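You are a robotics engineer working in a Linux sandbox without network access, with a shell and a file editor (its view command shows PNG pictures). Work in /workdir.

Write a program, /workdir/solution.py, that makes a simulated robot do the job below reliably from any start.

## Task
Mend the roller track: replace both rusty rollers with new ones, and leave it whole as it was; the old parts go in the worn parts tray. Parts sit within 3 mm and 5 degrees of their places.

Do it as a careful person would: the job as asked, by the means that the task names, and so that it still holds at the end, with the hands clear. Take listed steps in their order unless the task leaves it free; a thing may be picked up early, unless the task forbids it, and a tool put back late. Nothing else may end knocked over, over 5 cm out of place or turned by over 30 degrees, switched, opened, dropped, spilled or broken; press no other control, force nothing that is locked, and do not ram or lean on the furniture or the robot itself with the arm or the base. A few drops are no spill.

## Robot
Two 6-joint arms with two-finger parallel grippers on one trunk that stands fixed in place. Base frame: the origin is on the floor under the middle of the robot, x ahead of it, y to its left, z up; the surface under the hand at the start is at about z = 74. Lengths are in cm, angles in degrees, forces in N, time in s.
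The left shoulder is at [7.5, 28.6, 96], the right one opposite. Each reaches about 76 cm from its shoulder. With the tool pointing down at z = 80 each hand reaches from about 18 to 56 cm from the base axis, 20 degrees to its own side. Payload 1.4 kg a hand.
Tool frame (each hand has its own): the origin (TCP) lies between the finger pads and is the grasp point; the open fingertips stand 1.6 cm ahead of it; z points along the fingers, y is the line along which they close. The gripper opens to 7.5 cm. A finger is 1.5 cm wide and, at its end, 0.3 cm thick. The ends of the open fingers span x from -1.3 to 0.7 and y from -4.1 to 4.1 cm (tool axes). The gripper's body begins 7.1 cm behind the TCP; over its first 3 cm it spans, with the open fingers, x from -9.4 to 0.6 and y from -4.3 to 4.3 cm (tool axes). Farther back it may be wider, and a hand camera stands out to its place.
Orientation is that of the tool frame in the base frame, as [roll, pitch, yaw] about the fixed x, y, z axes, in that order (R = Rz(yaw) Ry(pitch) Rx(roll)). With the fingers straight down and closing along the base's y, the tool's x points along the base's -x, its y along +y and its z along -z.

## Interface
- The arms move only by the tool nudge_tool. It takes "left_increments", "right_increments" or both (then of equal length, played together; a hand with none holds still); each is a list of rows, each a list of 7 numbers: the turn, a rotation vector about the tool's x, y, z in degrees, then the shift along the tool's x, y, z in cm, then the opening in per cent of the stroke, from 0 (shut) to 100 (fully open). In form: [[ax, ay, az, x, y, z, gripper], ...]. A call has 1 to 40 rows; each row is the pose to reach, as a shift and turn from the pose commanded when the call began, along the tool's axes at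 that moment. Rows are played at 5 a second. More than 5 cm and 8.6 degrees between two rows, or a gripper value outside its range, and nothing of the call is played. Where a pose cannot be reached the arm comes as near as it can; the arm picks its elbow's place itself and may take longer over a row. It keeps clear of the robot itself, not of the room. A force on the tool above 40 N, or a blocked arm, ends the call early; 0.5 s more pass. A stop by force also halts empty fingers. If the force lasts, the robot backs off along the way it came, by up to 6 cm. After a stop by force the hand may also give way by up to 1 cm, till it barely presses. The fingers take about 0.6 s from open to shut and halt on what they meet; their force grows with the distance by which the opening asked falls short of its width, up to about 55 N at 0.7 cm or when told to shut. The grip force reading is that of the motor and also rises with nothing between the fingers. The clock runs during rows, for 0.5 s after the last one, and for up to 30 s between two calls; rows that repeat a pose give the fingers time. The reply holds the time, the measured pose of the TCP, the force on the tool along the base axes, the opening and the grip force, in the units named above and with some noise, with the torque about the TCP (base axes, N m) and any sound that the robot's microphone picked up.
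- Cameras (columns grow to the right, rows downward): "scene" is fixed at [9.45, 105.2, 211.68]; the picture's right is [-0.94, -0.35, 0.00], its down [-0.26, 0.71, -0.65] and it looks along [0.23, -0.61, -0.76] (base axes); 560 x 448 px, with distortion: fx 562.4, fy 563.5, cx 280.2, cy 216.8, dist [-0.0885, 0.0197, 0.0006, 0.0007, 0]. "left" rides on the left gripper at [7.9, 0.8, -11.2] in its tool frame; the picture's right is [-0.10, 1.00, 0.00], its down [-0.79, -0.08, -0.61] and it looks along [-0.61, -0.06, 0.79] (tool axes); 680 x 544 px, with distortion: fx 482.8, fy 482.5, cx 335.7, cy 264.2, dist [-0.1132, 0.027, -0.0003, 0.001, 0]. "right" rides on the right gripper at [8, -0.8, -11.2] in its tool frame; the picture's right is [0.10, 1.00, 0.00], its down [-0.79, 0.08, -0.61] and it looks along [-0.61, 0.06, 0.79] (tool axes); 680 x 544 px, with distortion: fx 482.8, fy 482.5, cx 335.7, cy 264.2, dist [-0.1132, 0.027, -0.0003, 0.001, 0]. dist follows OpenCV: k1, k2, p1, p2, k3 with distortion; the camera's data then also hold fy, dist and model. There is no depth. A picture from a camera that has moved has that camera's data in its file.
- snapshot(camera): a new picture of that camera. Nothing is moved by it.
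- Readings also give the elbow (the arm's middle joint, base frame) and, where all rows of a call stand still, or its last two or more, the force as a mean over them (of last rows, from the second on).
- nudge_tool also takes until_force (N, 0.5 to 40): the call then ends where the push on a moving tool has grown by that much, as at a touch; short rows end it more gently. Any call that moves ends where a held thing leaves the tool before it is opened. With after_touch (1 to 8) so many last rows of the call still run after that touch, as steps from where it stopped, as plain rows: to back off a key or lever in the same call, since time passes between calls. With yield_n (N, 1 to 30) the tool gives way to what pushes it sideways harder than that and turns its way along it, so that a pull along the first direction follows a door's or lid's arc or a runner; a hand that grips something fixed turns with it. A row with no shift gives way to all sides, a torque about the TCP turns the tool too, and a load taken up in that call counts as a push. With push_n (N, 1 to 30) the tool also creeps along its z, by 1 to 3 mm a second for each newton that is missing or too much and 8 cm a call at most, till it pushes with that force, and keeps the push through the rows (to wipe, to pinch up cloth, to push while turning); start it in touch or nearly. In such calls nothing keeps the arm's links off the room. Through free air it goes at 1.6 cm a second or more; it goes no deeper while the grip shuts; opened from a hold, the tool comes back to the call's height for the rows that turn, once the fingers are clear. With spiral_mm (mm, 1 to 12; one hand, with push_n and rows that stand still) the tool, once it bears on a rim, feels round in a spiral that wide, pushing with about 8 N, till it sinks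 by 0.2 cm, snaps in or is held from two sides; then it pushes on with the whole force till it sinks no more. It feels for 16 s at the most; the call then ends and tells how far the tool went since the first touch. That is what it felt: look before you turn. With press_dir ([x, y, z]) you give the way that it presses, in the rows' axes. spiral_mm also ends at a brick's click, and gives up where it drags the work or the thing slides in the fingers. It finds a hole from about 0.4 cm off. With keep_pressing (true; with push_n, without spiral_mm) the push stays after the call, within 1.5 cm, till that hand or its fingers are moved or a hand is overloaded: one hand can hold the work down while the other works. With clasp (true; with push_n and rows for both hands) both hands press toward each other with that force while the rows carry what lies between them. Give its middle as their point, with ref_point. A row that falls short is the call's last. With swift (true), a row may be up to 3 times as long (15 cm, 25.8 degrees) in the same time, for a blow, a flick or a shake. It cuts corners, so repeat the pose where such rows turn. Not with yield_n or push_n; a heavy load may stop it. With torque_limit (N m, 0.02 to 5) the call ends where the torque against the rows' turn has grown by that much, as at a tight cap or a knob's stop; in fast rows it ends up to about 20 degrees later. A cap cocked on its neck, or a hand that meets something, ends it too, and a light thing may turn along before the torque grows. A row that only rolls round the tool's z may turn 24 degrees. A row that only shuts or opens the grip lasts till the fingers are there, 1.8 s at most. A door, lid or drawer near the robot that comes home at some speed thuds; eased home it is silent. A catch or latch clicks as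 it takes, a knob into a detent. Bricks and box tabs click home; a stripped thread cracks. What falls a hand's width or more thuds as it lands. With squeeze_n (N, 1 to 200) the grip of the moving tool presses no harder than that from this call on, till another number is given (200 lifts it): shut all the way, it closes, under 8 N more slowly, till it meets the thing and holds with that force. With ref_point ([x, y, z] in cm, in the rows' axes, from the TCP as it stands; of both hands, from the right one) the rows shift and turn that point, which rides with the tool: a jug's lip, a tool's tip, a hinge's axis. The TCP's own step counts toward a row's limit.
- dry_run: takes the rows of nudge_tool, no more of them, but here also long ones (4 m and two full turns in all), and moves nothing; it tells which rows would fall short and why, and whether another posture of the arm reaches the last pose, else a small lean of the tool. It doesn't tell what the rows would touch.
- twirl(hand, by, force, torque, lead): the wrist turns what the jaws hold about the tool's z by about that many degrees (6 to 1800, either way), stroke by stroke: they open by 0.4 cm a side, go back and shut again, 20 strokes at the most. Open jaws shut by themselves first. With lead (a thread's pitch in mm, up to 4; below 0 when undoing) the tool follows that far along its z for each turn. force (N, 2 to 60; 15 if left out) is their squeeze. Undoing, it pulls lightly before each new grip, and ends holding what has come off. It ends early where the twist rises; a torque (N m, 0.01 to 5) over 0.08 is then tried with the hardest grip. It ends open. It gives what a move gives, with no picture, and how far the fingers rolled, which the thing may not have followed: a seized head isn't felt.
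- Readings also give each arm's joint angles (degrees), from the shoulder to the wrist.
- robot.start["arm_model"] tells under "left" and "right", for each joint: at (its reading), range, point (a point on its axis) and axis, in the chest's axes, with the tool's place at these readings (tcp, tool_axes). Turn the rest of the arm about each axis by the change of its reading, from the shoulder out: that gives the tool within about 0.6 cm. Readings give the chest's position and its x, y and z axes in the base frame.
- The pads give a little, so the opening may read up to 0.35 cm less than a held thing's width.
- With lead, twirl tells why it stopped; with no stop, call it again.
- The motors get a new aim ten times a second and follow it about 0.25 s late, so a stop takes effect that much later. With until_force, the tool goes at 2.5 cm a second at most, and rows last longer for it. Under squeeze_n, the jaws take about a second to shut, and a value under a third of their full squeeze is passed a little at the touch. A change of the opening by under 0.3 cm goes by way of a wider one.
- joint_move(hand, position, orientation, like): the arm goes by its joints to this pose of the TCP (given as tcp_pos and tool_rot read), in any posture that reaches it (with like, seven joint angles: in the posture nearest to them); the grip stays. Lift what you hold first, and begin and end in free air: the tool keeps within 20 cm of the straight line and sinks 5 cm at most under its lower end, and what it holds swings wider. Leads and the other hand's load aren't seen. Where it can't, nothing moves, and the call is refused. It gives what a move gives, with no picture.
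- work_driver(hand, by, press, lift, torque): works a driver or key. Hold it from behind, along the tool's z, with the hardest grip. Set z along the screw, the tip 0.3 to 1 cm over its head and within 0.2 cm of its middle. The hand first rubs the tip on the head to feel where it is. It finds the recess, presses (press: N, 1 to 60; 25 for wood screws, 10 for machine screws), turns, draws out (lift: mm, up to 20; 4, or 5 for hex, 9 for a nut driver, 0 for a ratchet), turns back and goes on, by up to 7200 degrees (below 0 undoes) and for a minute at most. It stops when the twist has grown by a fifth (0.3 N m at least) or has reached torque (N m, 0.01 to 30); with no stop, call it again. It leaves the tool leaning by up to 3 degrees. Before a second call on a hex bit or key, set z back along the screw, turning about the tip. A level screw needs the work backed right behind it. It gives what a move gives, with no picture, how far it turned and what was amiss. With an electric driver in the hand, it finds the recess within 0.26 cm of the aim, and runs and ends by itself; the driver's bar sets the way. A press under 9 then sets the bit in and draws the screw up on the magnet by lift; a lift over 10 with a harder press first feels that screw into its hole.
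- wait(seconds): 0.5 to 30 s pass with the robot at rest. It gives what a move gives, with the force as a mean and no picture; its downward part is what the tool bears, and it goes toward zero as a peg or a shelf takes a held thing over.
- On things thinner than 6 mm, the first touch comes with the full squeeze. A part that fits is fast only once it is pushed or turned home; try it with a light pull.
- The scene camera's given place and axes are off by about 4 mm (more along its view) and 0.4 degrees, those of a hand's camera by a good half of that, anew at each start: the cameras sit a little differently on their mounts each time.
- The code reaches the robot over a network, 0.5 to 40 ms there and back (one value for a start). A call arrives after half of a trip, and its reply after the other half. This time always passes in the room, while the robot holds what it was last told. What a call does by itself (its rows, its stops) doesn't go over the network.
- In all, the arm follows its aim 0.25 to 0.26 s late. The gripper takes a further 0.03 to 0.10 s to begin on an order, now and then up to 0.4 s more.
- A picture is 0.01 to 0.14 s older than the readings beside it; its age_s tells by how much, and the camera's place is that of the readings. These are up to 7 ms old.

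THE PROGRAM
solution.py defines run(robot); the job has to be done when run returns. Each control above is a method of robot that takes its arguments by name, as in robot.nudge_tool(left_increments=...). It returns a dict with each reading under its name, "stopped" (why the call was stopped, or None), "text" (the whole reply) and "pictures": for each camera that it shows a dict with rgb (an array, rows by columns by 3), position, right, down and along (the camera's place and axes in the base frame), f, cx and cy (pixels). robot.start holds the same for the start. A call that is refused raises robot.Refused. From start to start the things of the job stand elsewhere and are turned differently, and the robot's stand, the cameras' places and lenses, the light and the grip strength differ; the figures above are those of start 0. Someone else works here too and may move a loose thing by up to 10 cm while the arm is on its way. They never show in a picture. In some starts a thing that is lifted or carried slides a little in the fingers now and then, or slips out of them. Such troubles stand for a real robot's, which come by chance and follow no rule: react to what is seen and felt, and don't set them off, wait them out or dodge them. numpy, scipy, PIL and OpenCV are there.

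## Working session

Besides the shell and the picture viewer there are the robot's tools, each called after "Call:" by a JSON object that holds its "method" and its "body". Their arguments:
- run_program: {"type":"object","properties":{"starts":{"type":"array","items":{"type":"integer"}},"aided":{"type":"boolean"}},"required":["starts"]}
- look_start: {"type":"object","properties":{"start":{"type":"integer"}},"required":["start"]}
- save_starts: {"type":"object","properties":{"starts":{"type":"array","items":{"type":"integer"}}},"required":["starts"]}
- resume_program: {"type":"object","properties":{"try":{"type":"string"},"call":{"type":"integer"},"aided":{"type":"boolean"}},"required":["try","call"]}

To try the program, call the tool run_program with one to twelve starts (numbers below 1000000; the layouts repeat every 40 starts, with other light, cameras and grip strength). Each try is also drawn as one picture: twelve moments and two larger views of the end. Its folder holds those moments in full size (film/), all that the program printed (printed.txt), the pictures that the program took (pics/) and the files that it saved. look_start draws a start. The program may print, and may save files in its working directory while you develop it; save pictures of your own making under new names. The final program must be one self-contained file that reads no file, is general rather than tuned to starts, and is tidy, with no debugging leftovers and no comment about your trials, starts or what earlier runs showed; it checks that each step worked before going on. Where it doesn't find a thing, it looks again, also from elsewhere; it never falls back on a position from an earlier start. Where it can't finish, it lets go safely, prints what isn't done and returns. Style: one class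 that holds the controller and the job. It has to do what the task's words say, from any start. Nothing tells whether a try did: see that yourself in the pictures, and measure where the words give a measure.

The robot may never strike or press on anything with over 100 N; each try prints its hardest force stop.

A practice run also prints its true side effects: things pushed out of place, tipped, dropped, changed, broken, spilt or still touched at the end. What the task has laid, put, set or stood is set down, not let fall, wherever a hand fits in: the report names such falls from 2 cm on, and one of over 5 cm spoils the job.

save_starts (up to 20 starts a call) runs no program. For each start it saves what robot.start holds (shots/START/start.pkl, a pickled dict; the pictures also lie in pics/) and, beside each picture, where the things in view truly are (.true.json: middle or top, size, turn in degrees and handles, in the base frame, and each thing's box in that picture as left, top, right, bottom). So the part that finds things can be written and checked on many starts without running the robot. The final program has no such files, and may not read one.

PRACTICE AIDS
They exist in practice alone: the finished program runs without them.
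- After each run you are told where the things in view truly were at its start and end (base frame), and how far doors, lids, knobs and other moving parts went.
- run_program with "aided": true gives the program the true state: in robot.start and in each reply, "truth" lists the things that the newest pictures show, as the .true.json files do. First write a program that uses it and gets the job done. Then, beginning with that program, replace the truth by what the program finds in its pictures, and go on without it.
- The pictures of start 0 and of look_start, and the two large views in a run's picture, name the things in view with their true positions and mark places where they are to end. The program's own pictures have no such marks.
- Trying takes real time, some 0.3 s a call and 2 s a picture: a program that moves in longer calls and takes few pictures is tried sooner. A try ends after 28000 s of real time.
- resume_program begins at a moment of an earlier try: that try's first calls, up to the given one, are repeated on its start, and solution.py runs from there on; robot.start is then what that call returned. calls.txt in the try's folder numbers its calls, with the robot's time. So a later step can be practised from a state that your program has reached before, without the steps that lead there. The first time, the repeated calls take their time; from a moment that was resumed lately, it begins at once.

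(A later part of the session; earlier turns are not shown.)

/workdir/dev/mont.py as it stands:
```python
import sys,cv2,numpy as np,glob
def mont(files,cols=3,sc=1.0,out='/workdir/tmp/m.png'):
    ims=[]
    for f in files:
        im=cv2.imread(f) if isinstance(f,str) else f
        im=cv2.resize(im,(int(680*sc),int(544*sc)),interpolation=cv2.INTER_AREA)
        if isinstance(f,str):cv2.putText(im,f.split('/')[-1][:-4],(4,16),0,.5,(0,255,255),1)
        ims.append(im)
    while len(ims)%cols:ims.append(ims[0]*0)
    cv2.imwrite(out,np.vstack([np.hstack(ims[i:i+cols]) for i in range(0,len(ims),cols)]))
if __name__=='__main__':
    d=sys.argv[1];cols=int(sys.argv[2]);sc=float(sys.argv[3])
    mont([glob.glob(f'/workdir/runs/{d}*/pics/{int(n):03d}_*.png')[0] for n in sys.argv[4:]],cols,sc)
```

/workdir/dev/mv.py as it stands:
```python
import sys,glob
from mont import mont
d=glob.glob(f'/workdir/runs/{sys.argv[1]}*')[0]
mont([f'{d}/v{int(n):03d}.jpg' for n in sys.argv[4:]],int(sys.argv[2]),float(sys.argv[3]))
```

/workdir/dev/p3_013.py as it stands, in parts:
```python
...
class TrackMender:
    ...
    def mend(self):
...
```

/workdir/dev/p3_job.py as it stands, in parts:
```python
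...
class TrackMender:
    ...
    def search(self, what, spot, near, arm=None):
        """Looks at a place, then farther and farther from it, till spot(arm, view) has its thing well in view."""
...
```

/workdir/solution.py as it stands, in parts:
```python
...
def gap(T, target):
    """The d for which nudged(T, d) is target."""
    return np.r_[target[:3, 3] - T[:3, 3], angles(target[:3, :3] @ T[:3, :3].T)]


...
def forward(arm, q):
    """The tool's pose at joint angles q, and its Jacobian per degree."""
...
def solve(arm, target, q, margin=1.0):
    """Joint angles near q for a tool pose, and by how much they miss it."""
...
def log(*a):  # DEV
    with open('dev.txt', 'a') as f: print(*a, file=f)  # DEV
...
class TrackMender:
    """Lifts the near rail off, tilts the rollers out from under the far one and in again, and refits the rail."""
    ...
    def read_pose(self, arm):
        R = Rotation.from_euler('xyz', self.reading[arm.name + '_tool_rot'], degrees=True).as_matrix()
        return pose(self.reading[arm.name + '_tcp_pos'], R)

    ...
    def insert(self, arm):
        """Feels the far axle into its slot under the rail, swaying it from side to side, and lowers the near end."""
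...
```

View /workdir/tmp/m.png

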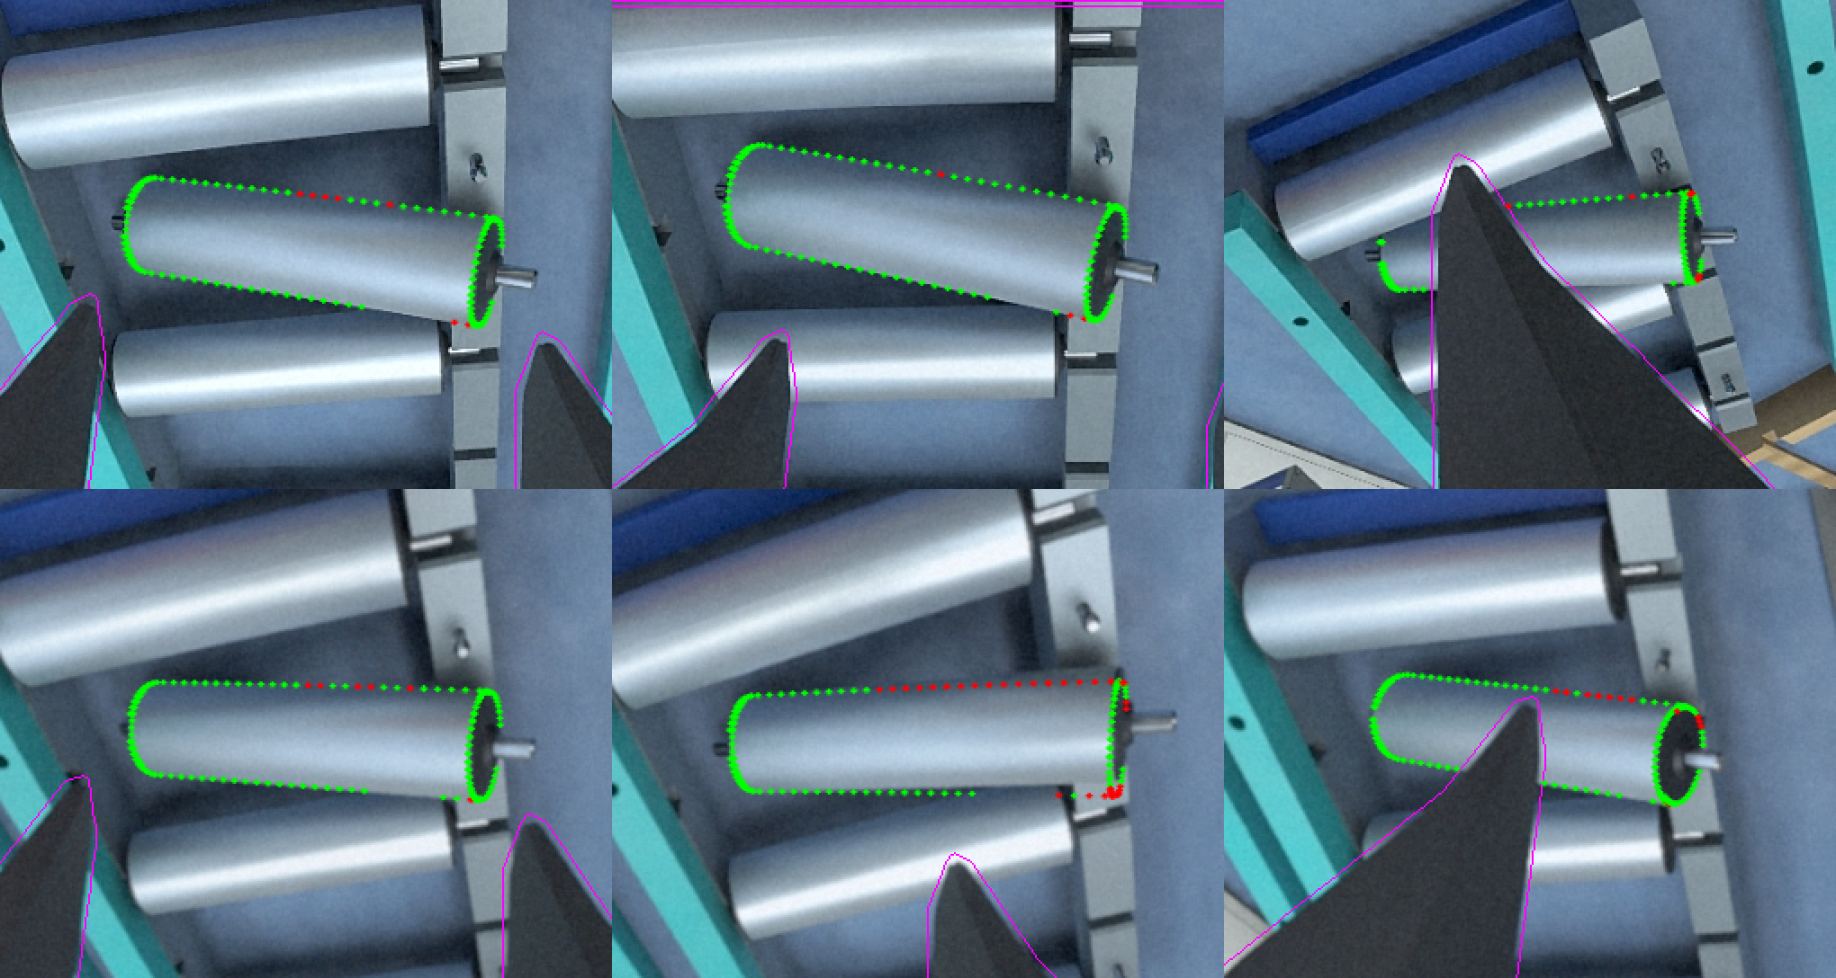

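```bash
cd /workdir/dev; grep -n -A60 DROP /workdir/runs/013_start34/dev.txt | grep -v move | cut -c1-170; python3 mv.py 013_start34 3 0.9 37 38 39 40 41 42
```

```text
187:DROP [  2.29 -16.15   6.47]
188-STOPPED 238.6 [ 26.66 -12.99  80.81] [  2.79 -15.57   6.81] 1 injected
189-TROUBLE the right arm stopped: injected
192-  part 37 [27.49 -9.48 74.81] [-0.01  0.02 -0.39  1.63  1.3   0.57] sup 0.99 167 [0.26 0.02 0.4  0.61 0.95 0.09]
193-  part 37 [30.25 -2.43 74.79] [ 0.75  2.07 -0.41  1.37  1.37  0.57] sup 0.66 153 [0.25 0.02 0.29 0.61 1.58 0.09]
194-  part 37 [ 25.52 -14.5   74.78] [ 0.02 -0.   -0.42  1.06  1.56  0.58] sup 0.88 121 [1.3  0.03 0.46 0.68 2.73 0.14]
195-  part 37 [30.38 -2.06 74.58] [-1.12 -2.56 -0.62  0.01  1.82  0.62] sup 0.63 152 [0.49 0.02 0.38 0.63 2.   0.09]
196-  part 37 [ 24.09 -18.1   74.64] [ 0.59  1.4  -0.56  0.69  1.69  0.58] sup 0.81 95 [1.3  0.04 0.52 0.74 2.9  0.16]
197-  part 37 [ 27.21 -10.38  76.43] [ 1.21  3.62 -4.57 -0.08  3.    0.63] sup 0.99 160 [0.26 0.02 0.39 0.61 0.89 0.09]
198-  part 37 [29.48 -4.62 76.73] [ 1.48  4.38 -4.27  5.51  0.82  0.49] sup 0.66 137 [0.5  0.02 0.37 0.62 2.39 0.12]
199-  part 37 [ 24.73 -16.79  77.11] [ 0.73  2.21 -3.89 -3.92  4.51  0.67] sup 0.78 99 [0.53 0.03 0.49 0.67 2.63 0.14]
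200-  part 37 [ 27.21 -10.3   75.62] [ 0.21  1.2  -2.58 -4.68  4.39  0.71] sup 0.94 152 [0.24 0.02 0.41 0.63 2.29 0.15]
201-  part 37 [ 27.38 -10.04  75.86] [ 0.38  1.46 -2.34  8.5  -3.69  0.71] sup 1.00 112 [0.32 0.07 0.36 2.87 0.92 0.24]
202-  part 37 [29.47 -4.62 76.31] [ 0.47  1.88 -1.89 -0.65  2.8   0.6 ] sup 0.66 136 [0.4  0.02 0.42 0.63 2.53 0.16]
203-  part 37 [30.06 -3.01 75.56] [ 1.06  3.49 -2.64  9.94 -1.5   0.39] sup 0.68 148 [0.61 0.03 0.32 0.62 2.2  0.12]
204-  part 37 [ 26.79 -11.38  75.82] [ 1.79  5.12 -2.38 -3.11  4.11  0.71] sup 0.89 137 [0.47 0.02 0.43 0.64 2.43 0.12]
205-  part 37 [ 25.05 -15.88  76.23] [ 0.05  0.62 -1.97  3.81  0.84  0.58] sup 0.83 110 [0.58 0.03 0.45 0.69 2.5  0.16]
206-  part 37 [31.23 -0.2  76.95] [ 0.23  1.3  -1.25  1.31  1.87  0.52] sup 0.54 121 [0.83 0.03 0.43 0.68 2.28 0.16]
207-  part 37 [31.64  1.08 75.29] [ 0.64  2.58 -2.91  8.48 -1.07  0.43] sup 0.56 136 [0.47 0.02 0.43 0.66 2.32 0.14]
208-  part 37 [ 23.25 -20.38  75.64] [ 0.25  1.12 -2.56 -7.45  5.66  0.8 ] sup 0.78 83 [1.17 0.04 0.55 0.76 2.87 0.19]
209-  part 37 [ 23.37 -20.21  76.55] [ 0.37  1.29 -1.65  0.8   1.89  0.7 ] sup 0.80 85 [1.28 0.05 0.53 0.78 2.85 0.18]
210-search the rail 37 [28.09 -9.24] [30.25 -2.43 74.79]
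211-PICK right 1 [30.25 -2.43 74.79] -111.43955267609196 [3.7 0.  0.9] -20.0
213-  part 38 [30.28 -2.3  75.36] [ 0.03  0.12  0.57 -0.54  4.36  0.01] sup 0.63 67 [0.47 0.07 0.12 2.92 1.3  0.15]
215-  part 39 [30.17 -2.83 75.49] [-0.11 -0.53  0.13  0.67 -1.53 -0.07] sup 0.66 73 [0.4  0.06 0.09 2.9  0.88 0.09]
219-  track 40 [ 0.37 -0.19 -0.11  0.85 -0.03 -0.22] sup 0.67 267
220-  load 40 [ 2.64 -0.01  0.84] -18.7 sup 0.55 34 [0.53 0.02 0.09 0.94 0.72 0.13]
222-  track 41 [-0.12  0.09  0.17 -0.7   0.1   0.23] sup 0.71 181
223-  load 41 [ 2.1  -0.01  0.79] -18.0 sup 0.63 34 [0.51 0.02 0.12 0.93 0.75 0.14]
224-  holes [0.24 0.12 3.21 0.23 0.11 2.52]
227-  holes [-0.51  0.23  1.83 -0.52  0.23  1.34]
229-  track 42 [ 0.04 -0.01  0.04  0.42  0.02  0.03] sup 0.73 211
230-  load 42 [ 1.95 -0.02  0.79] -17.6 sup 0.65 34 [0.52 0.02 0.09 0.94 0.77 0.13]
232-  track 43 [-0.01 -0.03 -0.04 -0.16  0.06 -0.04] sup 0.74 200
233-  load 43 [ 1.44 -0.02  0.75] -16.9 sup 0.68 34 [0.5  0.02 0.12 0.93 0.8  0.14]
234-  holes [ 0.32 -0.1   3.32  0.32 -0.06  2.97]
237-  holes [-0.62  0.22  2.   -0.63  0.23  1.32]
239-  track 44 [ 0.03 -0.04  0.04  0.22 -0.06 -0.03] sup 0.72 197
240-  load 44 [ 1.55 -0.02  0.73] -16.9 sup 0.67 34 [0.51 0.02 0.09 0.94 0.8  0.14]
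242-  track 45 [ 0.01 -0.05 -0.02 -0.14  0.1  -0.2 ] sup 0.78 204
243-  load 45 [ 1.43 -0.02  0.72] -16.7 sup 0.68 34 [0.51 0.02 0.09 0.94 0.81 0.14]
244-  holes [0.23 0.08 3.16 0.23 0.05 2.97]
247-  holes [-0.6   0.35  2.   -0.61  0.37  1.37]
```

View /workdir/tmp/m.png

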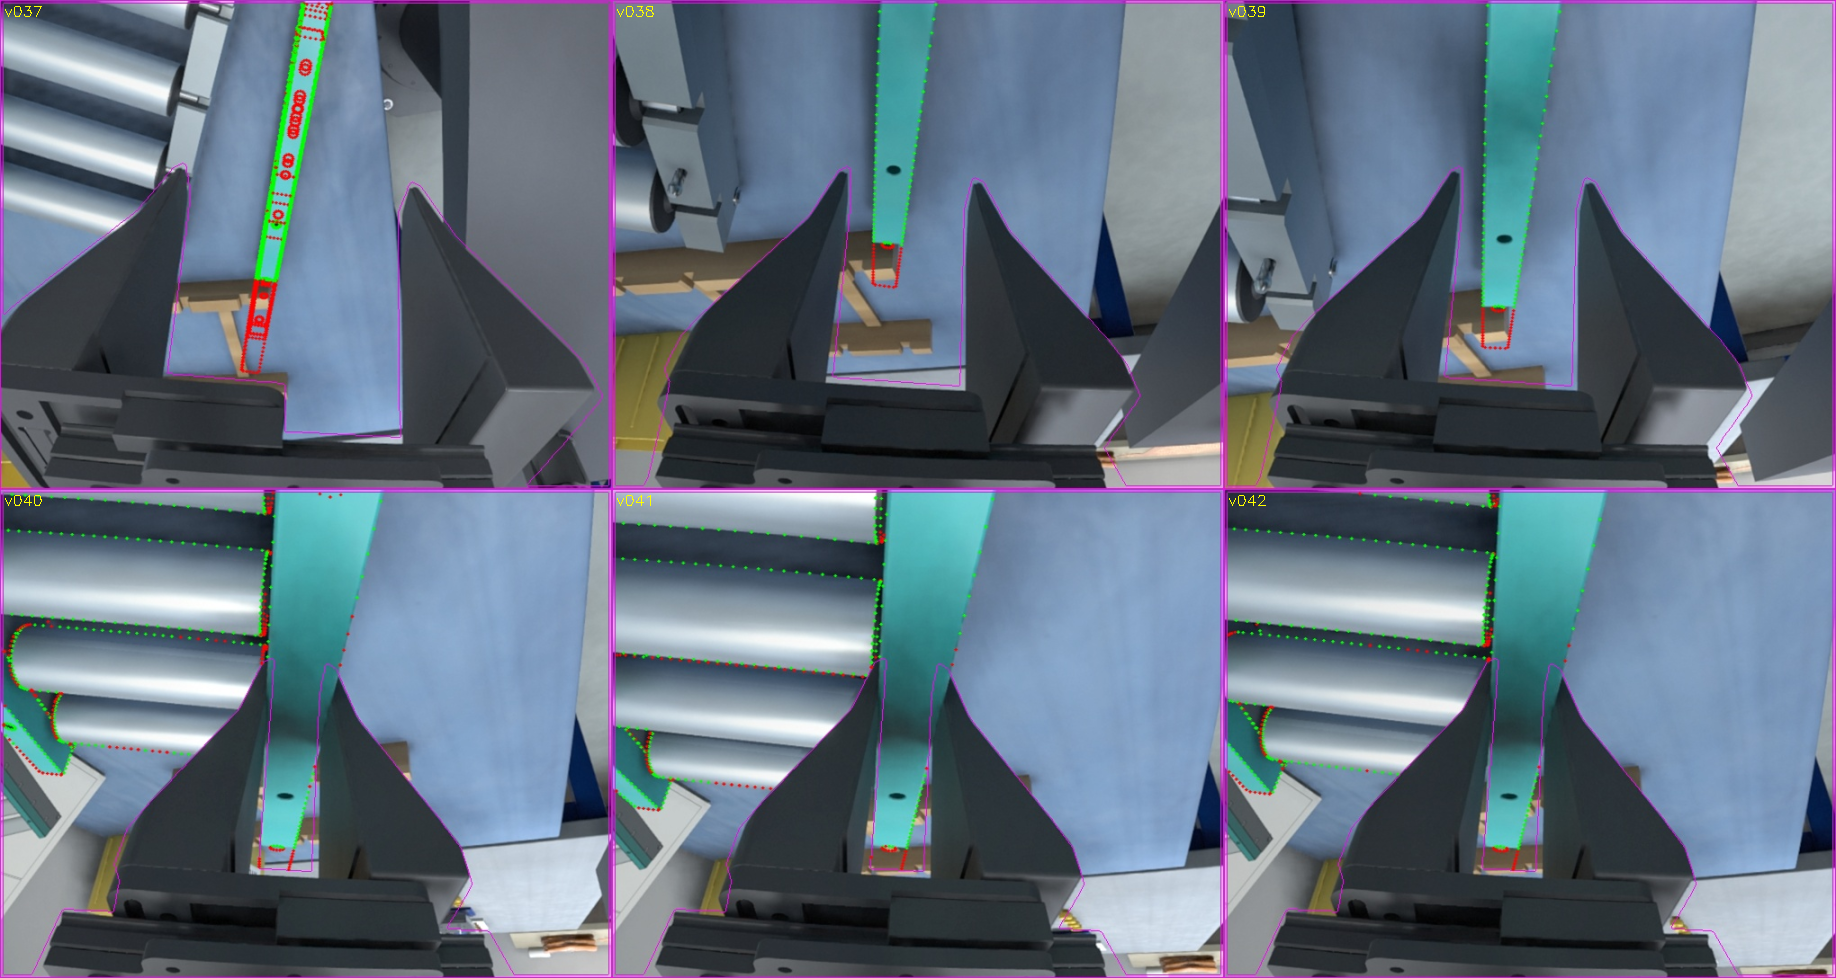

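```bash
cd /workdir/dev; cat > t34.py <<'E'
import glob,re,numpy as np,collections
R=collections.defaultdict(list)
for d in sorted(glob.glob('/workdir/runs/01[0-3]*')):
    try: L=open(d+'/dev.txt').read().split('\n')
    except: continue
    paint=None;k=0
    for l in L:
        if l.startswith('PICK'): paint=int(l.split()[2]);k=0
        elif l.startswith(('search','TROUBLE','LAY','  load','  track')): 
            if l.startswith('  load'):
                m=re.search(r'sup (\S+) (\d+)',l);R['load',lp].append((float(m[1]),int(m[2]),d[-12:],l.split()[1]))
            paint=None
        elif l.startswith('  part') and paint and k<3:
            m=re.search(r'sup (\S+) (\d+)',l);R['locate',paint].append((float(m[1]),int(m[2]),d[-12:],l.split()[1]));k+=1
        if paint: lp=paint
for k,v in R.items():
    print(k,len(v),np.percentile([a[0] for a in v],[1,5,10,25,50,90]).round(2))
    print('   ',[a for a in sorted(v) if '013_start34' not in a[2]][:9])
E
python3 t34.py
```

```text
('load', 1) 188 [0.55 0.63 0.67 0.69 0.71 0.86]
    [(0.67, 45, '/012_start18', '8'), (0.67, 55, '/013_start38', '10'), (0.68, 50, '/010_start17', '6'), (0.68, 51, '/013_start37', '6'), (0.68, 52, '/013_start18', '8'), (0.69, 61, '/013_start31', '11'), (0.7, 32, '/010_start21', '35'), (0.71, 53, '/010_start16', '8'), (0.71, 64, '/013_start25', '45')]
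('locate', 1) 70 [0.61 0.63 0.64 0.94 0.97 1.  ]
    [(0.58, 111, '/012_start24', '40'), (0.93, 97, '/012_start24', '39'), (0.93, 98, '/012_start29', '44'), (0.93, 98, '/013_start36', '43'), (0.93, 108, '/012_start14', '9'), (0.94, 98, '/012_start24', '42'), (0.94, 99, '/013_start36', '50'), (0.94, 109, '/012_start28', '46'), (0.95, 104, '/010_start19', '66')]
('load', 2) 117 [0.51 0.59 0.63 0.67 0.69 0.77]
    [(0.48, 45, '/013_start25', '17'), (0.51, 48, '/012_start25', '13'), (0.54, 38, '/013_start38', '21'), (0.55, 53, '/013_start25', '13'), (0.57, 57, '/012_start25', '9'), (0.59, 53, '/013_start38', '13'), (0.59, 56, 's/012_start6', '15'), (0.59, 60, 's/010_start8', '9'), (0.61, 59, '/012_start14', '17')]
('locate', 7) 198 [0.   0.62 0.9  0.95 0.97 1.  ]
    [(0.0, 0, 's/010_start6', '27'), (0.0, 0, 's/010_start6', '29'), (0.0, 0, 's/010_start6', '31'), (0.0, 0, 's/010_start6', '33'), (0.0, 0, 's/010_start6', '35'), (0.0, 0, 's/010_start6', '37'), (0.0, 0, 's/010_start6', '39'), (0.3, 24, '/013_start32', '28'), (0.4, 38, '/013_start38', '93')]
('load', 7) 279 [0.78 0.87 0.88 0.9  0.93 0.96]
    [(0.69, 59, '/010_start17', '30'), (0.76, 16, '/013_start37', '43'), (0.76, 48, '/013_start31', '45'), (0.79, 22, '/013_start31', '49'), (0.8, 16, '/013_start37', '44'), (0.81, 21, '/013_start31', '48'), (0.84, 79, '/010_start19', '44'), (0.85, 73, '/012_start26', '25'), (0.85, 83, '/013_start33', '46')]
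('locate', 2) 16 [0.69 0.79 0.84 0.88 0.94 0.97]
    [(0.66, 61, '/013_start25', '12'), (0.83, 69, '/010_start16', '77'), (0.85, 70, '/010_start16', '76'), (0.87, 72, '/010_start16', '55'), (0.89, 75, '/010_start16', '56'), (0.92, 70, '/013_start25', '11'), (0.93, 67, '/010_start16', '35'), (0.93, 74, '/010_start16', '57'), (0.94, 89, '/013_start33', '18')]
```

```bash
cd /workdir/dev; grep -v move /workdir/runs/013_start31/dev.txt | grep -v "  part" | tail -42 | cut -c1-150 | head -24; cat /workdir/runs/013_start31/printed.txt | tail -5; grep -v move /workdir/runs/013_start37/dev.txt | grep -v "  part" | tail -32 | cut -c1-150 | head -20;  cat /workdir/runs/013_start37/printed.txt | tail -4
```

```text
PICK right 7 [34.11 11.72 75.89] -100.00049020093142 [0.  0.  0.3] -29.999999999999996
  track 44 [-0.04  0.   -0.02 -0.01 -0.05 -0.03] sup 0.79 266
  load 44 [0.07 0.03 0.22] -30.2 sup 0.89 74 [0.03 0.01 0.02 0.01 0.12 0.08]
  track 45 [-0.08  0.26 -0.05 -0.05  0.09  0.3 ] sup 0.79 252
  load 45 [0.09 0.03 0.11] -39.7 sup 0.76 48 [0.03 0.02 0.02 0.01 0.13 0.14]
  tips [-0.19  7.04  5.18 -0.3  -9.97 11.64]
  track 46 [ 0.16 -0.28 -0.01  0.03 -0.12 -0.38] sup 0.74 265
  load 46 [ 0.07  0.07 -0.16] -47.8 sup 0.92 46 [0.02 0.03 0.18 0.01 1.53 0.29]
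  tips [-1.9   7.81  4.69 -1.13 -9.17 11.2 ]
TROUBLE the roller does not come free
  track 47 [-0.1   0.23  0.07  0.2  -0.2   0.37] sup 0.85 228
  load 47 [0.03 0.06 0.  ] -60.8 sup 0.94 34 [0.06 0.04 0.23 0.01 1.85 0.29]
  track 48 [-0.05  0.09 -0.08  0.08  0.1   0.06] sup 0.64 224
  load 48 [-0.04  0.04 -0.11] -64.5 sup 0.81 21 [0.18 0.04 0.24 0.01 1.89 0.32]
  tips [-1.09  7.97  7.48 -1.14 -9.98 10.48]
  track 49 [ 0.18 -0.35 -0.01 -0.25 -0.   -0.53] sup 0.56 221
  track 49 [ 0.18 -0.35 -0.01 -0.25 -0.   -0.53] sup 0.56 221
  track 49 [ 0.89  0.98 -0.02 -0.25  0.   -0.53] sup 0.56 220
  track 49 [-0.44 -0.31  0.15 -0.25  0.67 -4.15] sup 0.28 102
  track 49 [-1.14  0.36 -0.01 -0.25  0.   -0.53] sup 0.56 221
  track 49 [ 1.5  -1.05 -0.01 -0.26 -0.   -0.53] sup 0.56 220
  track 49 [ 0.18 -0.35 -0.76 -0.25  0.   -0.53] sup 0.56 220
  track 49 [ 0.18 -0.34  0.74 -0.25  0.   -0.53] sup 0.56 221
  load 49 [-0.06  0.04 -0.13] -64.5 sup 0.79 22 [0.18 0.04 0.04 0.01 0.31 0.32]
Trouble: there is no room to lay a part down
Trouble: there is no room to lay a part down
Trouble: there is no room to lay a part down
Not done: slot 2 is empty; slot 4 is empty; the near rail is off
END 541.6 73 11
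  track 42 [-0.27 -0.18  0.01 -0.09  0.07 -0.38] sup 0.83 174
  load 42 [-0.13 -0.01 -1.34] -51.5 sup 0.93 27 [0.1  0.04 0.23 0.01 1.97 0.3 ]
  track 43 [-0.13 -0.03 -0.12  0.05 -0.04 -0.01] sup 0.68 162
  load 43 [-0.13 -0.02 -1.46] -54.3 sup 0.76 16 [0.18 0.04 0.24 0.01 1.95 0.33]
  tips [ 0.4   8.37  7.71  0.59 -9.6  10.6 ]
  track 44 [ 0.38  0.23 -0.02 -0.14 -0.05  0.54] sup 0.68 135
  load 44 [-0.11 -0.02 -1.47] -54.2 sup 0.80 16 [0.18 0.04 0.24 0.01 1.94 0.33]
  tips [ 2.43  8.36  7.    1.42 -9.48 10.46]
  track 45 [ 0.11  0.11 -0.28 -0.38  0.54 -0.48] sup 0.29 79
  track 45 [ 0.11  0.11 -0.28 -0.4   0.53 -0.47] sup 0.28 77
  track 45 [ 0.97  0.93 -0.35  0.35 -1.07  3.32] sup 0.19 52
  track 45 [-0.35 -0.85 -0.15 -1.43  0.9  -3.37] sup 0.19 47
  track 45 [-1.38  0.34 -0.27 -0.35  0.58 -0.55] sup 0.29 79
  track 45 [ 1.6  -0.11 -0.29 -0.43  0.5  -0.46] sup 0.28 76
  track 45 [-0.17 -0.01 -0.58 -0.3   2.29  0.97] sup 0.15 33
  track 45 [ 0.12  0.12  0.47 -0.41  0.53 -0.46] sup 0.27 75
TROUBLE the track is not where it was
  track 46 [ 0.75 -0.06  0.03 -0.46  0.39  1.18] sup 0.76 499
  track 46 [ 1.04 -0.12 -0.02 -0.32  0.31  1.15] sup 0.66 319
  track 46 [-1.07  1.73  0.03 -0.47  0.35 -6.82] sup 0.75 494
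Trouble: there is no room to lay a part down
Trouble: there is no room to lay a part down
Not done: slot 2 is empty; slot 4 is empty; the near rail is off
END 454.5 61 11
```

```bash
cd /workdir/dev; for s in 18 25; do tail -3 /workdir/runs/013_start$s/printed.txt; grep -v move /workdir/runs/013_start$s/dev.txt | tail -17 | cut -c1-130; done; grep -B8 -A3 TROUBLE /workdir/runs/013_start36/dev.txt | tail -13| cut -c1-130; grep -B9 TROUBLE /workdir/runs/013_start33/dev.txt | tail -22 | cut -c1-130
```

```text
Trouble: the right arm stopped: injected
Not done: roller 5 does not sit in its slot
END 321.2 49 1
  track 49 [ 0.18  0.32 -0.11 -0.3  -0.43  1.31] sup 0.69 586
  track 49 [ 0.14  0.24 -0.11 -0.09 -0.16  1.53] sup 0.66 404
search the track 49 [31.5  -4.57] [31.5  -4.57 74.  ]
  part 49 [33.52  8.43 77.77] [ 0.08 -0.05 -0.03 -0.   -0.02 -0.  ] sup 0.94 30 [0.13 0.2  0.21 0.01 0.9  0.87]
  sits [-0.09  0.04 -0.03 -0.09  0.04 -0.03]
  part 49 [32.65  2.12 77.5 ] [ 0.18  0.17 -0.3   0.1   0.69  0.34] sup 0.81 86 [0.02 0.05 0.08 0.01 0.9  0.59]
  sits [-0.16 -0.25 -0.41 -0.16 -0.14 -0.19]
  part 49 [31.48 -4.52 77.75] [-0.02  0.05 -0.05  0.    0.02  0.06] sup 0.74 96 [0.02 0.03 0.07 0.01 0.92 0.45]
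  sits [ 0.03 -0.06 -0.05  0.03 -0.04 -0.05]
  part 49 [ 30.64 -11.06  77.63] [ 0.11  0.04 -0.17  0.05  0.32  0.03] sup 0.81 88 [0.02 0.03 0.07 0.01 0.96 0.37]
  sits [-0.1  -0.06 -0.22 -0.1  -0.05 -0.12]
  part 49 [ 29.57 -17.63  77.8 ] [0. 0. 0. 0. 0. 0.] sup 0.00 0 [0.4  0.4  0.24 0.01 1.2  1.2 ]
  sits [ 0. -0.  0.  0.  0.  0.]
  part 49 [22.69 -3.24 79.64] [-0.08  0.04 -0.16  0.32  0.19  0.07] sup 0.91 129 [0.07 0.04 0.16 0.66 0.54 0.16]
  sits [-0.03 -0.09 -0.11 -0.03 -0.07 -0.21]
  part 49 [40.28 -5.89 79.66] [ 0.04 -0.02 -0.14 -0.2  -0.88 -0.17] sup 0.95 61 [0.08 0.07 0.21 1.13 1.09 0.37]
  sits [ 0.02  0.07 -0.16  0.02  0.01 -0.13]
Trouble: the right arm stopped: injected
Not done: roller 5 does not sit in its slot
END 336.3 48 1
  track 48 [ 0.71  0.41 -0.16 -0.06  0.04  1.71] sup 0.63 731
  track 48 [ 0.2   0.08 -0.16  0.19  0.21  1.82] sup 0.72 478
search the track 48 [48.79 -6.35] [48.79 -6.35 74.  ]
  part 48 [49.72  6.79 77.79] [-0.05 -0.02 -0.01  0.    0.05  0.24] sup 0.97 56 [0.12 0.2  0.2  0.01 0.89 0.85]
  sits [ 0.05 -0.02 -0.02  0.05  0.06 -0.  ]
  part 48 [49.32  0.25 77.82] [0.04 0.02 0.02 0.03 0.51 0.5 ] sup 0.87 111 [0.04 0.1  0.11 0.01 0.68 0.66]
  sits [-0.04 -0.1  -0.06 -0.04  0.06  0.1 ]
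  part 48 [48.73 -6.39 77.84] [-0.06 -0.03  0.04  0.03  0.55  0.39] sup 0.84 123 [0.03 0.06 0.1  0.01 0.64 0.43]
  sits [ 0.06 -0.03 -0.05  0.06  0.1   0.13]
  part 48 [ 48.34 -12.92  77.81] [ 0.04  0.01  0.01 -0.01  0.03  0.05] sup 0.83 132 [0.03 0.04 0.1  0.01 0.67 0.3 ]
  sits [-0.04 -0.02  0.   -0.04 -0.01  0.01]
  part 48 [ 48.38 -19.56  77.68] [ 0.57 -0.04 -0.12  0.03  0.29 -0.16] sup 0.49 31 [0.15 0.06 0.22 0.01 1.13 0.54]
  sits [-0.57  0.02 -0.17 -0.57 -0.03 -0.07]
  part 48 [39.96 -5.23 79.64] [-0.02  0.47 -0.16 -0.19  1.11  0.19] sup 1.00 33 [0.4  0.06 0.24 2.97 1.19 0.19]
  sits [-0.46 -0.09 -0.21 -0.47 -0.02 -0.11]
  part 48 [57.61 -7.   79.78] [ 0.01  0.01 -0.02 -0.04 -0.26 -0.06] sup 1.00 139 [0.1  0.13 0.17 1.27 0.46 0.31]
  sits [-0.01  0.02 -0.02 -0.01 -0.   -0.01]
--
  track 47 [ 0.2   0.16  0.02 -0.35  0.06 -0.68] sup 0.47 390
  track 47 [ 0.2   0.16  0.02 -0.35  0.06 -0.68] sup 0.47 389
  track 47 [-0.26  0.31 -0.14  1.25  0.25  0.2 ] sup 0.31 234
  track 47 [ 1.36 -0.78  0.04 -0.37  0.09 -0.69] sup 0.47 390
  track 47 [-0.73 -1.01  0.02 -0.36  0.05 -0.68] sup 0.47 388
  track 47 [ 1.15  1.32  0.   -0.34  0.04 -0.68] sup 0.46 387
  track 47 [ 0.18  0.16 -0.68 -0.39  0.15 -0.7 ] sup 0.46 386
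  track 47 [ 0.22  0.15  0.72 -0.32 -0.03 -0.66] sup 0.46 386
TROUBLE the track is not where it was
  move r t 314.6 at [32.38  3.59 95.39] off [ 0.02  0.02  0.11 -0.05 -0.3  -0.  ] F [1.2, 2.1, 0.0] w 7.47
  track 48 [ 0.57  0.1   0.16 -0.71  0.47  1.15] sup 0.60 735
  track 48 [ 0.74  1.15  0.16 -0.67  0.48 -2.93] sup 0.44 544
--
  move l t 288.6 at [48.82  0.1  78.46] off [-1.67  0.97 -2.19  2.78  4.46 -0.1 ] F [0.6, 0.4, -2.8] w 3.95
  track 44 [ 0.15  0.2  -0.5  -0.3   2.03 -0.49] sup 0.14 38
  track 44 [ 0.23  0.4  -0.75 -0.15  1.84 -0.78] sup 0.15 42
  track 44 [ 0.53  0.32  0.29 -0.15 -0.71  0.54] sup 0.13 29
  track 44 [ 0.29 -0.48 -0.47 -0.21  1.45  2.89] sup 0.11 28
  track 44 [ 0.14  0.37 -0.78  0.35  1.78 -1.09] sup 0.15 46
  track 44 [-0.66  0.38 -0.79 -0.75  3.54  0.68] sup 0.26 58
  track 44 [ 0.39  0.23  0.17 -0.67 -1.84 -3.79] sup 0.10 20
  track 44 [-1.    0.02 -0.51 -1.73  1.63  3.73] sup 0.18 45
TROUBLE the track is not where it was
--
  move l t 320.3 at [51.57 -2.24 80.44] off [ 1.13 -1.37  2.4  -3.56 -3.88 -0.2 ] F [-4.2, 3.1, 0.6] w 3.95
  track 49 [ 0.42 -0.23 -0.01 -0.27 -0.51  1.15] sup 0.07 16
  track 49 [ 0.46 -0.04 -0.12 -0.26 -0.29 -0.26] sup 0.07 16
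  track 49 [-0.6   0.6  -0.07  0.27  0.1   2.32] sup 0.06 14
  track 49 [-0.16  1.14 -0.31 -0.26 -0.35 -2.03] sup 0.06 21
  track 49 [ 0.51 -0.34  0.08  0.35 -0.55  0.91] sup 0.08 22
  track 49 [ 0.87 -0.3   0.03  0.68 -0.54  0.99] sup 0.05 12
  track 49 [ 0.14 -1.    0.72  0.42  0.79 -1.36] sup 0.07 13
  track 49 [ 1.2   0.32 -0.22  0.34  0.    2.37] sup 0.04 12
TROUBLE the track is not where it was
```

```bash
cd /workdir/dev; awk '/PICK left 7/{n++} n==2' /workdir/runs/013_start33/dev.txt | cut -c1-150 | awk '!/  track/ || !s[$2]++' | head -42; python3 mv.py 013_start33 3 0.7 42 43 44 47 48 49
```

```text
PICK left 7 [47.74 22.8  76.6 ] 88.92201548464993 [0.  0.  0.3] -35.0
  move l t 244.6 at [47.68 22.87 84.03] off [-0.06  0.08 -0.37  0.24  0.34  0.17] F [-3.1, -0.8, 0.6] w 6.2
  part 37 [47.65 23.13 76.43] [-0.1   0.33 -0.17  0.38 -0.01  0.43] sup 0.96 66 [0.21 0.02 0.08 0.01 1.18 0.25]
  move l t 246.0 at [47.81 23.08 80.34] off [ 0.17 -0.05  0.01 -0.13 -0.23  0.15] F [0.6, 0.4, 1.6] w 6.2
  part 38 [47.79 23.2  76.55] [ 0.14  0.07  0.12 -0.5   0.    0.08] sup 0.99 66 [0.23 0.01 0.03 0.01 0.47 0.14]
  move l t 247.8 at [47.8  23.34 76.85] off [ 0.01  0.14  0.    0.01 -0.08 -0.08] F [-1.4, 0.4, -0.4] w 6.2
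  move l t 250.9 at [47.67 23.34 79.98] off [-0.12  0.14  0.13 -0.01  0.41 -0.14] F [-0.5, -0.5, -3.3] w 3.95
  move l t 256.8 at [48.12 -1.18 86.8 ] off [-0.34  0.    0.95 -0.48 -0.42 -0.34] F [-3.1, 2.3, -3.7] w 3.95
  track 39 [ 0.23 -0.37  0.17  0.18  0.18  0.1 ] sup 0.84 342
  load 39 [ 0.16 -0.02  0.2 ] -34.9 sup 0.89 78 [0.03 0.01 0.01 0.01 0.1  0.09]
  move l t 259.0 at [48.03 -1.16 80.89] off [-0.08  0.05 -0.09 -0.08  0.07 -0.1 ] F [-0.3, 0.2, -1.7] w 3.95
  track 40 [-0.1   0.01 -0.03  0.04  0.12 -0.06] sup 0.86 314
  load 40 [ 0.18 -0.02  0.22] -34.7 sup 0.91 82 [0.03 0.01 0.01 0.01 0.1  0.08]
  tips [ -0.01   6.5    4.66  -0.02 -11.25   8.69]
  move l t 271.1 at [50.35 -0.85 80.15] off [-0.13  0.02 -0.35  0.25  0.57 -0.35] F [2.1, -3.1, 0.2] w 3.95
  track 41 [ 0.63 -0.03 -0.01 -0.02 -0.18  0.35] sup 0.87 243
  load 41 [ 0.18 -0.02  0.23] -34.5 sup 0.92 89 [0.03 0.01 0.01 0.01 0.09 0.08]
  tips [-0.07  8.1   3.76 -0.24 -9.6   8.  ]
  move l t 272.8 at [48.71 -1.23 80.56] off [ 0.32 -0.05  0.15 -0.62 -0.89  0.18] F [-2.3, 2.4, -3.4] w 3.95
  move l t 274.5 at [48.34 -1.1  83.92] off [-0.05  0.07 -0.39  0.44  0.65 -0.03] F [1.7, -1.5, -2.3] w 3.95
  track 42 [-0.44 -0.03 -0.12  0.19  0.54 -0.34] sup 0.84 306
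  load 42 [ 0.16 -0.02  0.21] -34.1 sup 0.94 82 [0.03 0.01 0.01 0.01 0.1  0.08]
  move l t 276.5 at [48.13 -1.35 82.07] off [ 0.02 -0.14  0.94 -0.56 -0.3  -0.09] F [-4.8, 3.3, -3.0] w 3.95
  track 43 [-0.03 -0.01  0.19 -0.31 -0.31 -0.01] sup 0.84 326
  load 43 [ 0.17 -0.02  0.23] -34.0 sup 0.93 81 [0.03 0.01 0.01 0.01 0.1  0.08]
  tips [  0.17   6.5    5.59   0.14 -11.24   9.66]
  move l t 288.6 at [48.82  0.1  78.46] off [-1.67  0.97 -2.19  2.78  4.46 -0.1 ] F [0.6, 0.4, -2.8] w 3.95
  track 44 [ 0.15  0.2  -0.5  -0.3   2.03 -0.49] sup 0.14 38
TROUBLE the track is not where it was
  move l t 294.5 at [45.02  8.77 91.77] off [-0.48  0.21 -0.79  0.38  0.95  0.2 ] F [-1.2, -0.7, -4.2] w 3.95
  track 45 [-2.34  3.31  1.25 -1.78 -3.49 -5.75] sup 0.76 288
search the track 45 [51.51 -7.41] [51.51 -7.41 74.  ]
  move l t 301.9 at [48.42 -1.23 86.33] off [ 0.01 -0.06  0.52 -0.35 -0.59  0.  ] F [-3.3, 2.1, -4.6] w 3.95
  track 46 [ 0.34  0.61 -0.66 -3.62  3.31  6.36] sup 0.21 96
  load 46 [ 0.17 -0.01  0.22] -35.2 sup 0.85 83 [0.03 0.01 0.01 0.01 0.1  0.09]
  move l t 304.7 at [48.04 -1.16 80.85] off [-0.06  0.06 -0.15  0.09  0.26 -0.04] F [-0.2, 1.0, -2.5] w 3.95
  track 47 [-0.39  0.13 -0.15  0.04  0.29 -0.09] sup 0.85 297
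  load 47 [ 0.17 -0.01  0.22] -35.2 sup 0.91 81 [0.03 0.01 0.01 0.01 0.1  0.08]
  tips [  0.13   6.77   4.69   0.18 -10.97   8.76]
  move l t 317.0 at [50.58 -0.85 80.13] off [ 0.1   0.03 -0.37  0.13  0.32  0.16] F [2.9, -3.6, 1.2] w 3.95
  track 48 [ 0.59  0.03  0.02  0.05 -0.21  0.36] sup 0.89 241
  load 48 [ 0.17 -0.01  0.23] -34.8 sup 0.92 88 [0.03 0.01 0.01 0.01 0.09 0.08]
```

View /workdir/tmp/m.png

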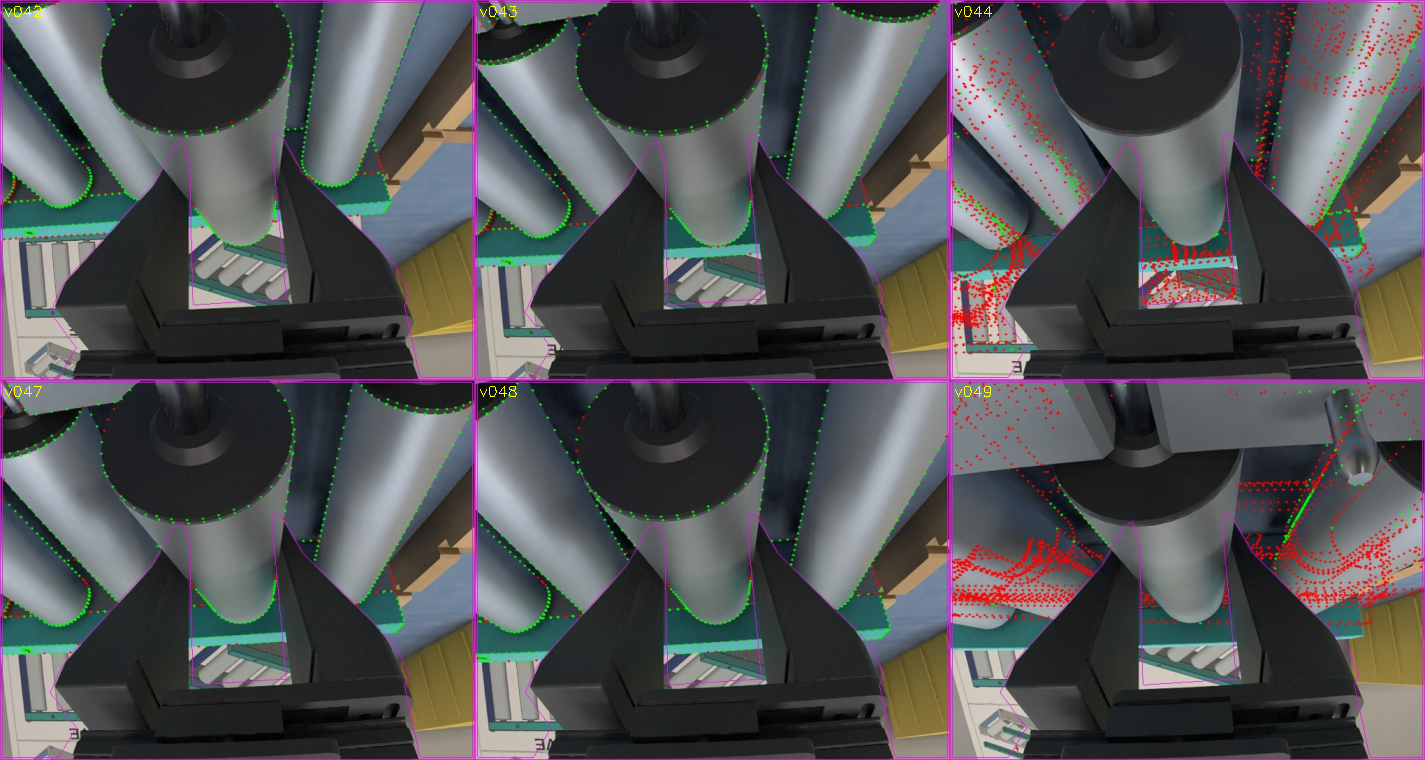

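```bash
cd /workdir/dev; cat > t35.py <<'E'
import sys,glob,pickle,numpy as np,time
sys.path.insert(0,'/workdir')
import solution as S
from types import SimpleNamespace as N
S.log=lambda *a:None
for d in sorted(glob.glob('/workdir/runs/013_start3[1-5]')):
    st,calls=pickle.load(open(d+'/log.pkl','rb'))
    m=S.TrackMender(N(start=st));ms=[];t0=time.time()
    for name,kw,r in calls:
        if name!='nudge_tool':continue
        arm=m.left if 'left_increments' in kw else m.right
        m.reading.update(r);q0=np.array(r[arm.name+'_joint angles'])[arm.joints]
        q,miss=S.solve(arm,m.read_pose(arm),q0,-9)
        e=S.gap(S.forward(arm,q)[0],m.read_pose(arm));ms.append(np.abs(e).max())
        if np.abs(e).max()>0.05: print(d[-7:],r['t'],arm.name,q0,q-q0,miss,e)
    print(d,len(ms),max(ms),time.time()-t0)
print(arm.low,arm.high)
E
python3 t35.py
```

```text
/workdir/runs/013_start31 153 0.006818744686036041 0.08345341682434082
/workdir/runs/013_start32 128 0.0037050903487907206 0.06293749809265137
/workdir/runs/013_start33 146 0.0052233798255397175 0.07433938980102539
/workdir/runs/013_start34 351 0.0030932252982890044 0.17446684837341309
/workdir/runs/013_start35 104 0.0032481909766069544 0.05109453201293945
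[-148.  -88.    2.  -88.    2. -118.] [173. 118. 175.  88. 178. 118.]
```

```bash
cd /workdir/dev; cat p1_013.py p2_013.py p0_dev.py p3_013.py > /workdir/tmp/sol013.py; cat > t36.py <<'E'
import sys,glob,pickle,numpy as np,time,os
sys.path.insert(0,'/workdir/tmp');os.chdir('/workdir/tmp')
import sol013 as S
S.flush=lambda:None
st,calls=pickle.load(open('/workdir/runs/013_start33/log.pkl','rb'))
class R:
    start=st;Refused=ZeroDivisionError;k=0
    def __getattr__(s,name):
        def f(**kw):
            n,k2,r=calls[R.k];R.k+=1;assert n==name,(n,name)
            if r.get('t',0)>322: sys.exit()
            return r
        return f
m=S.TrackMender(R())
def log(*a):
    if m.reading['t']>270 and a[0]=='  move':
        A=m.left;print(m.reading['t'],'aim',A.aim.round(1),'q',A.q.round(1),'read',np.array(m.reading['left_joint angles'])[A.joints],'off',(A.real.at-A.at).round(1),'sh',(A.real.points[0]-A.points[0]).round(1))
S.log=log
m.mend()
E
python3 t36.py
```

```text
Traceback (most recent call last):
  File "/workdir/dev/t36.py", line 19, in <module>
    m.mend()
    ~~~~~~^^
  File "/workdir/tmp/sol013.py", line 1475, in mend
    while self.troubles < MOST_TROUBLES and self.attempt(self.next_step):
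                                            ~~~~~~~~~~~~^^^^^^^^^^^^^^^^
  File "/workdir/tmp/sol013.py", line 1457, in attempt
    return step(*args)
  File "/workdir/tmp/sol013.py", line 1412, in next_step
    self.survey()
    ~~~~~~~~~~~^^
  File "/workdir/tmp/sol013.py", line 1388, in survey
    view = self.find_track(self.right)
  File "/workdir/tmp/sol013.py", line 935, in find_track
    self.search('the track', self.spot_track, (42, -6) if self.track is None else self.track[:2, 3], arm)
    ~~~~~~~~~~~^^^^^^^^^^^^^^^^^^^^^^^^^^^^^^^^^^^^^^^^^^^^^^^^^^^^^^^^^^^^^^^^^^^^^^^^^^^^^^^^^^^^^^^^^^
  File "/workdir/tmp/sol013.py", line 858, in search
    T = spot(hand, self.look_over(hand, np.array(place, float)))
                   ~~~~~~~~~~~~~~^^^^^^^^^^^^^^^^^^^^^^^^^^^^^^
  File "/workdir/tmp/sol013.py", line 847, in look_over
    view = self.look(arm)
  File "/workdir/tmp/sol013.py", line 835, in look
    view.ctx = dict(call=len(getattr(self.robot, 'calls', [])) - 1, arm=arm.name, track=copy.deepcopy(self.track), slots=copy.copy(self.slots), rails=self.rails(), load=arm.load and (arm.load.paint, arm.load.grip.copy()), tool=self.tool(arm), by='<'.join(sys._getframe(k).f_code.co_name for k in (1, 2, 3)))  # DEV
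                         ~~~^^^^^^^^^^^^^^^^^^^^^^^^^^^^^^^^^^
TypeError: object of type 'function' has no len()
```

```bash
cd /workdir/dev; sed -i 's/start=st;Refused/calls=();start=st;Refused/' t36.py; python3 t36.py 2>&1 | tail -20
```

```text
Trouble: the right arm stopped: injected
271.1 aim [ 35.1  73.   28.9  66.5 103.4  41. ] q [ 35.1  73.9  27.7  67.3 103.2  40.7] read [ 35.1  73.9  27.7  67.4 103.2  40.8] off [ 0.   0.   0.   4.6 -1.2 -0.1] sh [-2.1  0.4 -0.2]
272.8 aim [ 36.3  67.3  40.4  61.1 103.8  42.6] q [ 36.2  66.5  41.7  59.4 103.8  42.6] read [ 36.1  66.5  41.7  59.4 103.8  42.6] off [ 0.   0.   0.   4.5 -1.   0.3] sh [-2.6  0.5 -0.2]
274.5 aim [ 36.3  67.5  31.   70.2 103.8  42.6] q [ 36.3  69.1  28.6  71.7 103.7  42.5] read [ 36.3  69.   28.9  71.6 103.8  42.5] off [ 0.   0.   0.   4.5 -1.   0.3] sh [-2.6  0.5 -0.2]
276.5 aim [ 36.7  66.1  41.   62.4 103.3  42.7] q [ 36.7  65.3  40.7  63.  103.1  42.7] read [ 36.7  65.2  40.7  63.  103.1  42.8] off [ 0.   0.   0.   5.  -1.3 -0. ] sh [-2.4  0.6 -0.1]
288.6 aim [ 34.9  77.9  18.3  72.5 102.7  41. ] q [ 35.   79.6  19.4  75.  102.5  41. ] read [ 35.   80.1  18.3  75.6 102.5  41. ] off [ 0.   0.   0.   4.6 -1.3 -0. ] sh [-2.3  0.5 -0.3]
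Trouble: the track is not where it was
294.5 aim [ 23.7  32.8  76.   53.9  67.6 -41.6] q [ 23.7  32.6  77.8  53.2  67.7 -41.4] read [ 23.7  32.6  77.8  53.2  67.7 -41.4] off [ 0.   0.   0.   4.6 -1.3 -0. ] sh [-2.3  0.5 -0.3]
301.9 aim [ 35.8  64.6  30.5  70.  102.6  42.1] q [ 35.9  63.4  31.6  69.3 102.7  42.1] read [ 35.9  63.4  31.6  69.3 102.6  42.1] off [ 0.   0.   0.   0.6 -1.7  0.2] sh [-2.1 -0.3 -1.5]
304.7 aim [ 36.9  64.6  43.9  59.7 104.4  42.9] q [ 36.9  64.8  43.9  59.8 104.3  42.8] read [ 36.9  64.8  43.9  59.8 104.4  42.9] off [ 0.   0.   0.   4.4 -1.1 -0. ] sh [-2.4  0.6 -0.4]
317.0 aim [ 35.2  72.2  30.3  65.4 103.7  41.1] q [ 35.1  73.9  27.8  66.7 103.7  41.2] read [ 35.1  73.8  28.1  66.5 103.7  41.2] off [ 0.   0.   0.   4.6 -1.2 -0.1] sh [-2.1  0.5 -0.2]
320.3 aim [ 37.6  61.1  60.9  36.6 113.   40.4] q [ 37.9  58.8  61.5  33.2 112.7  40.7] read [ 37.9  58.8  61.4  33.3 112.7  40.7] off [ 0.   0.   0.   4.6 -1.   0.3] sh [-2.6  0.5 -0.2]
Trouble: the track is not where it was
```

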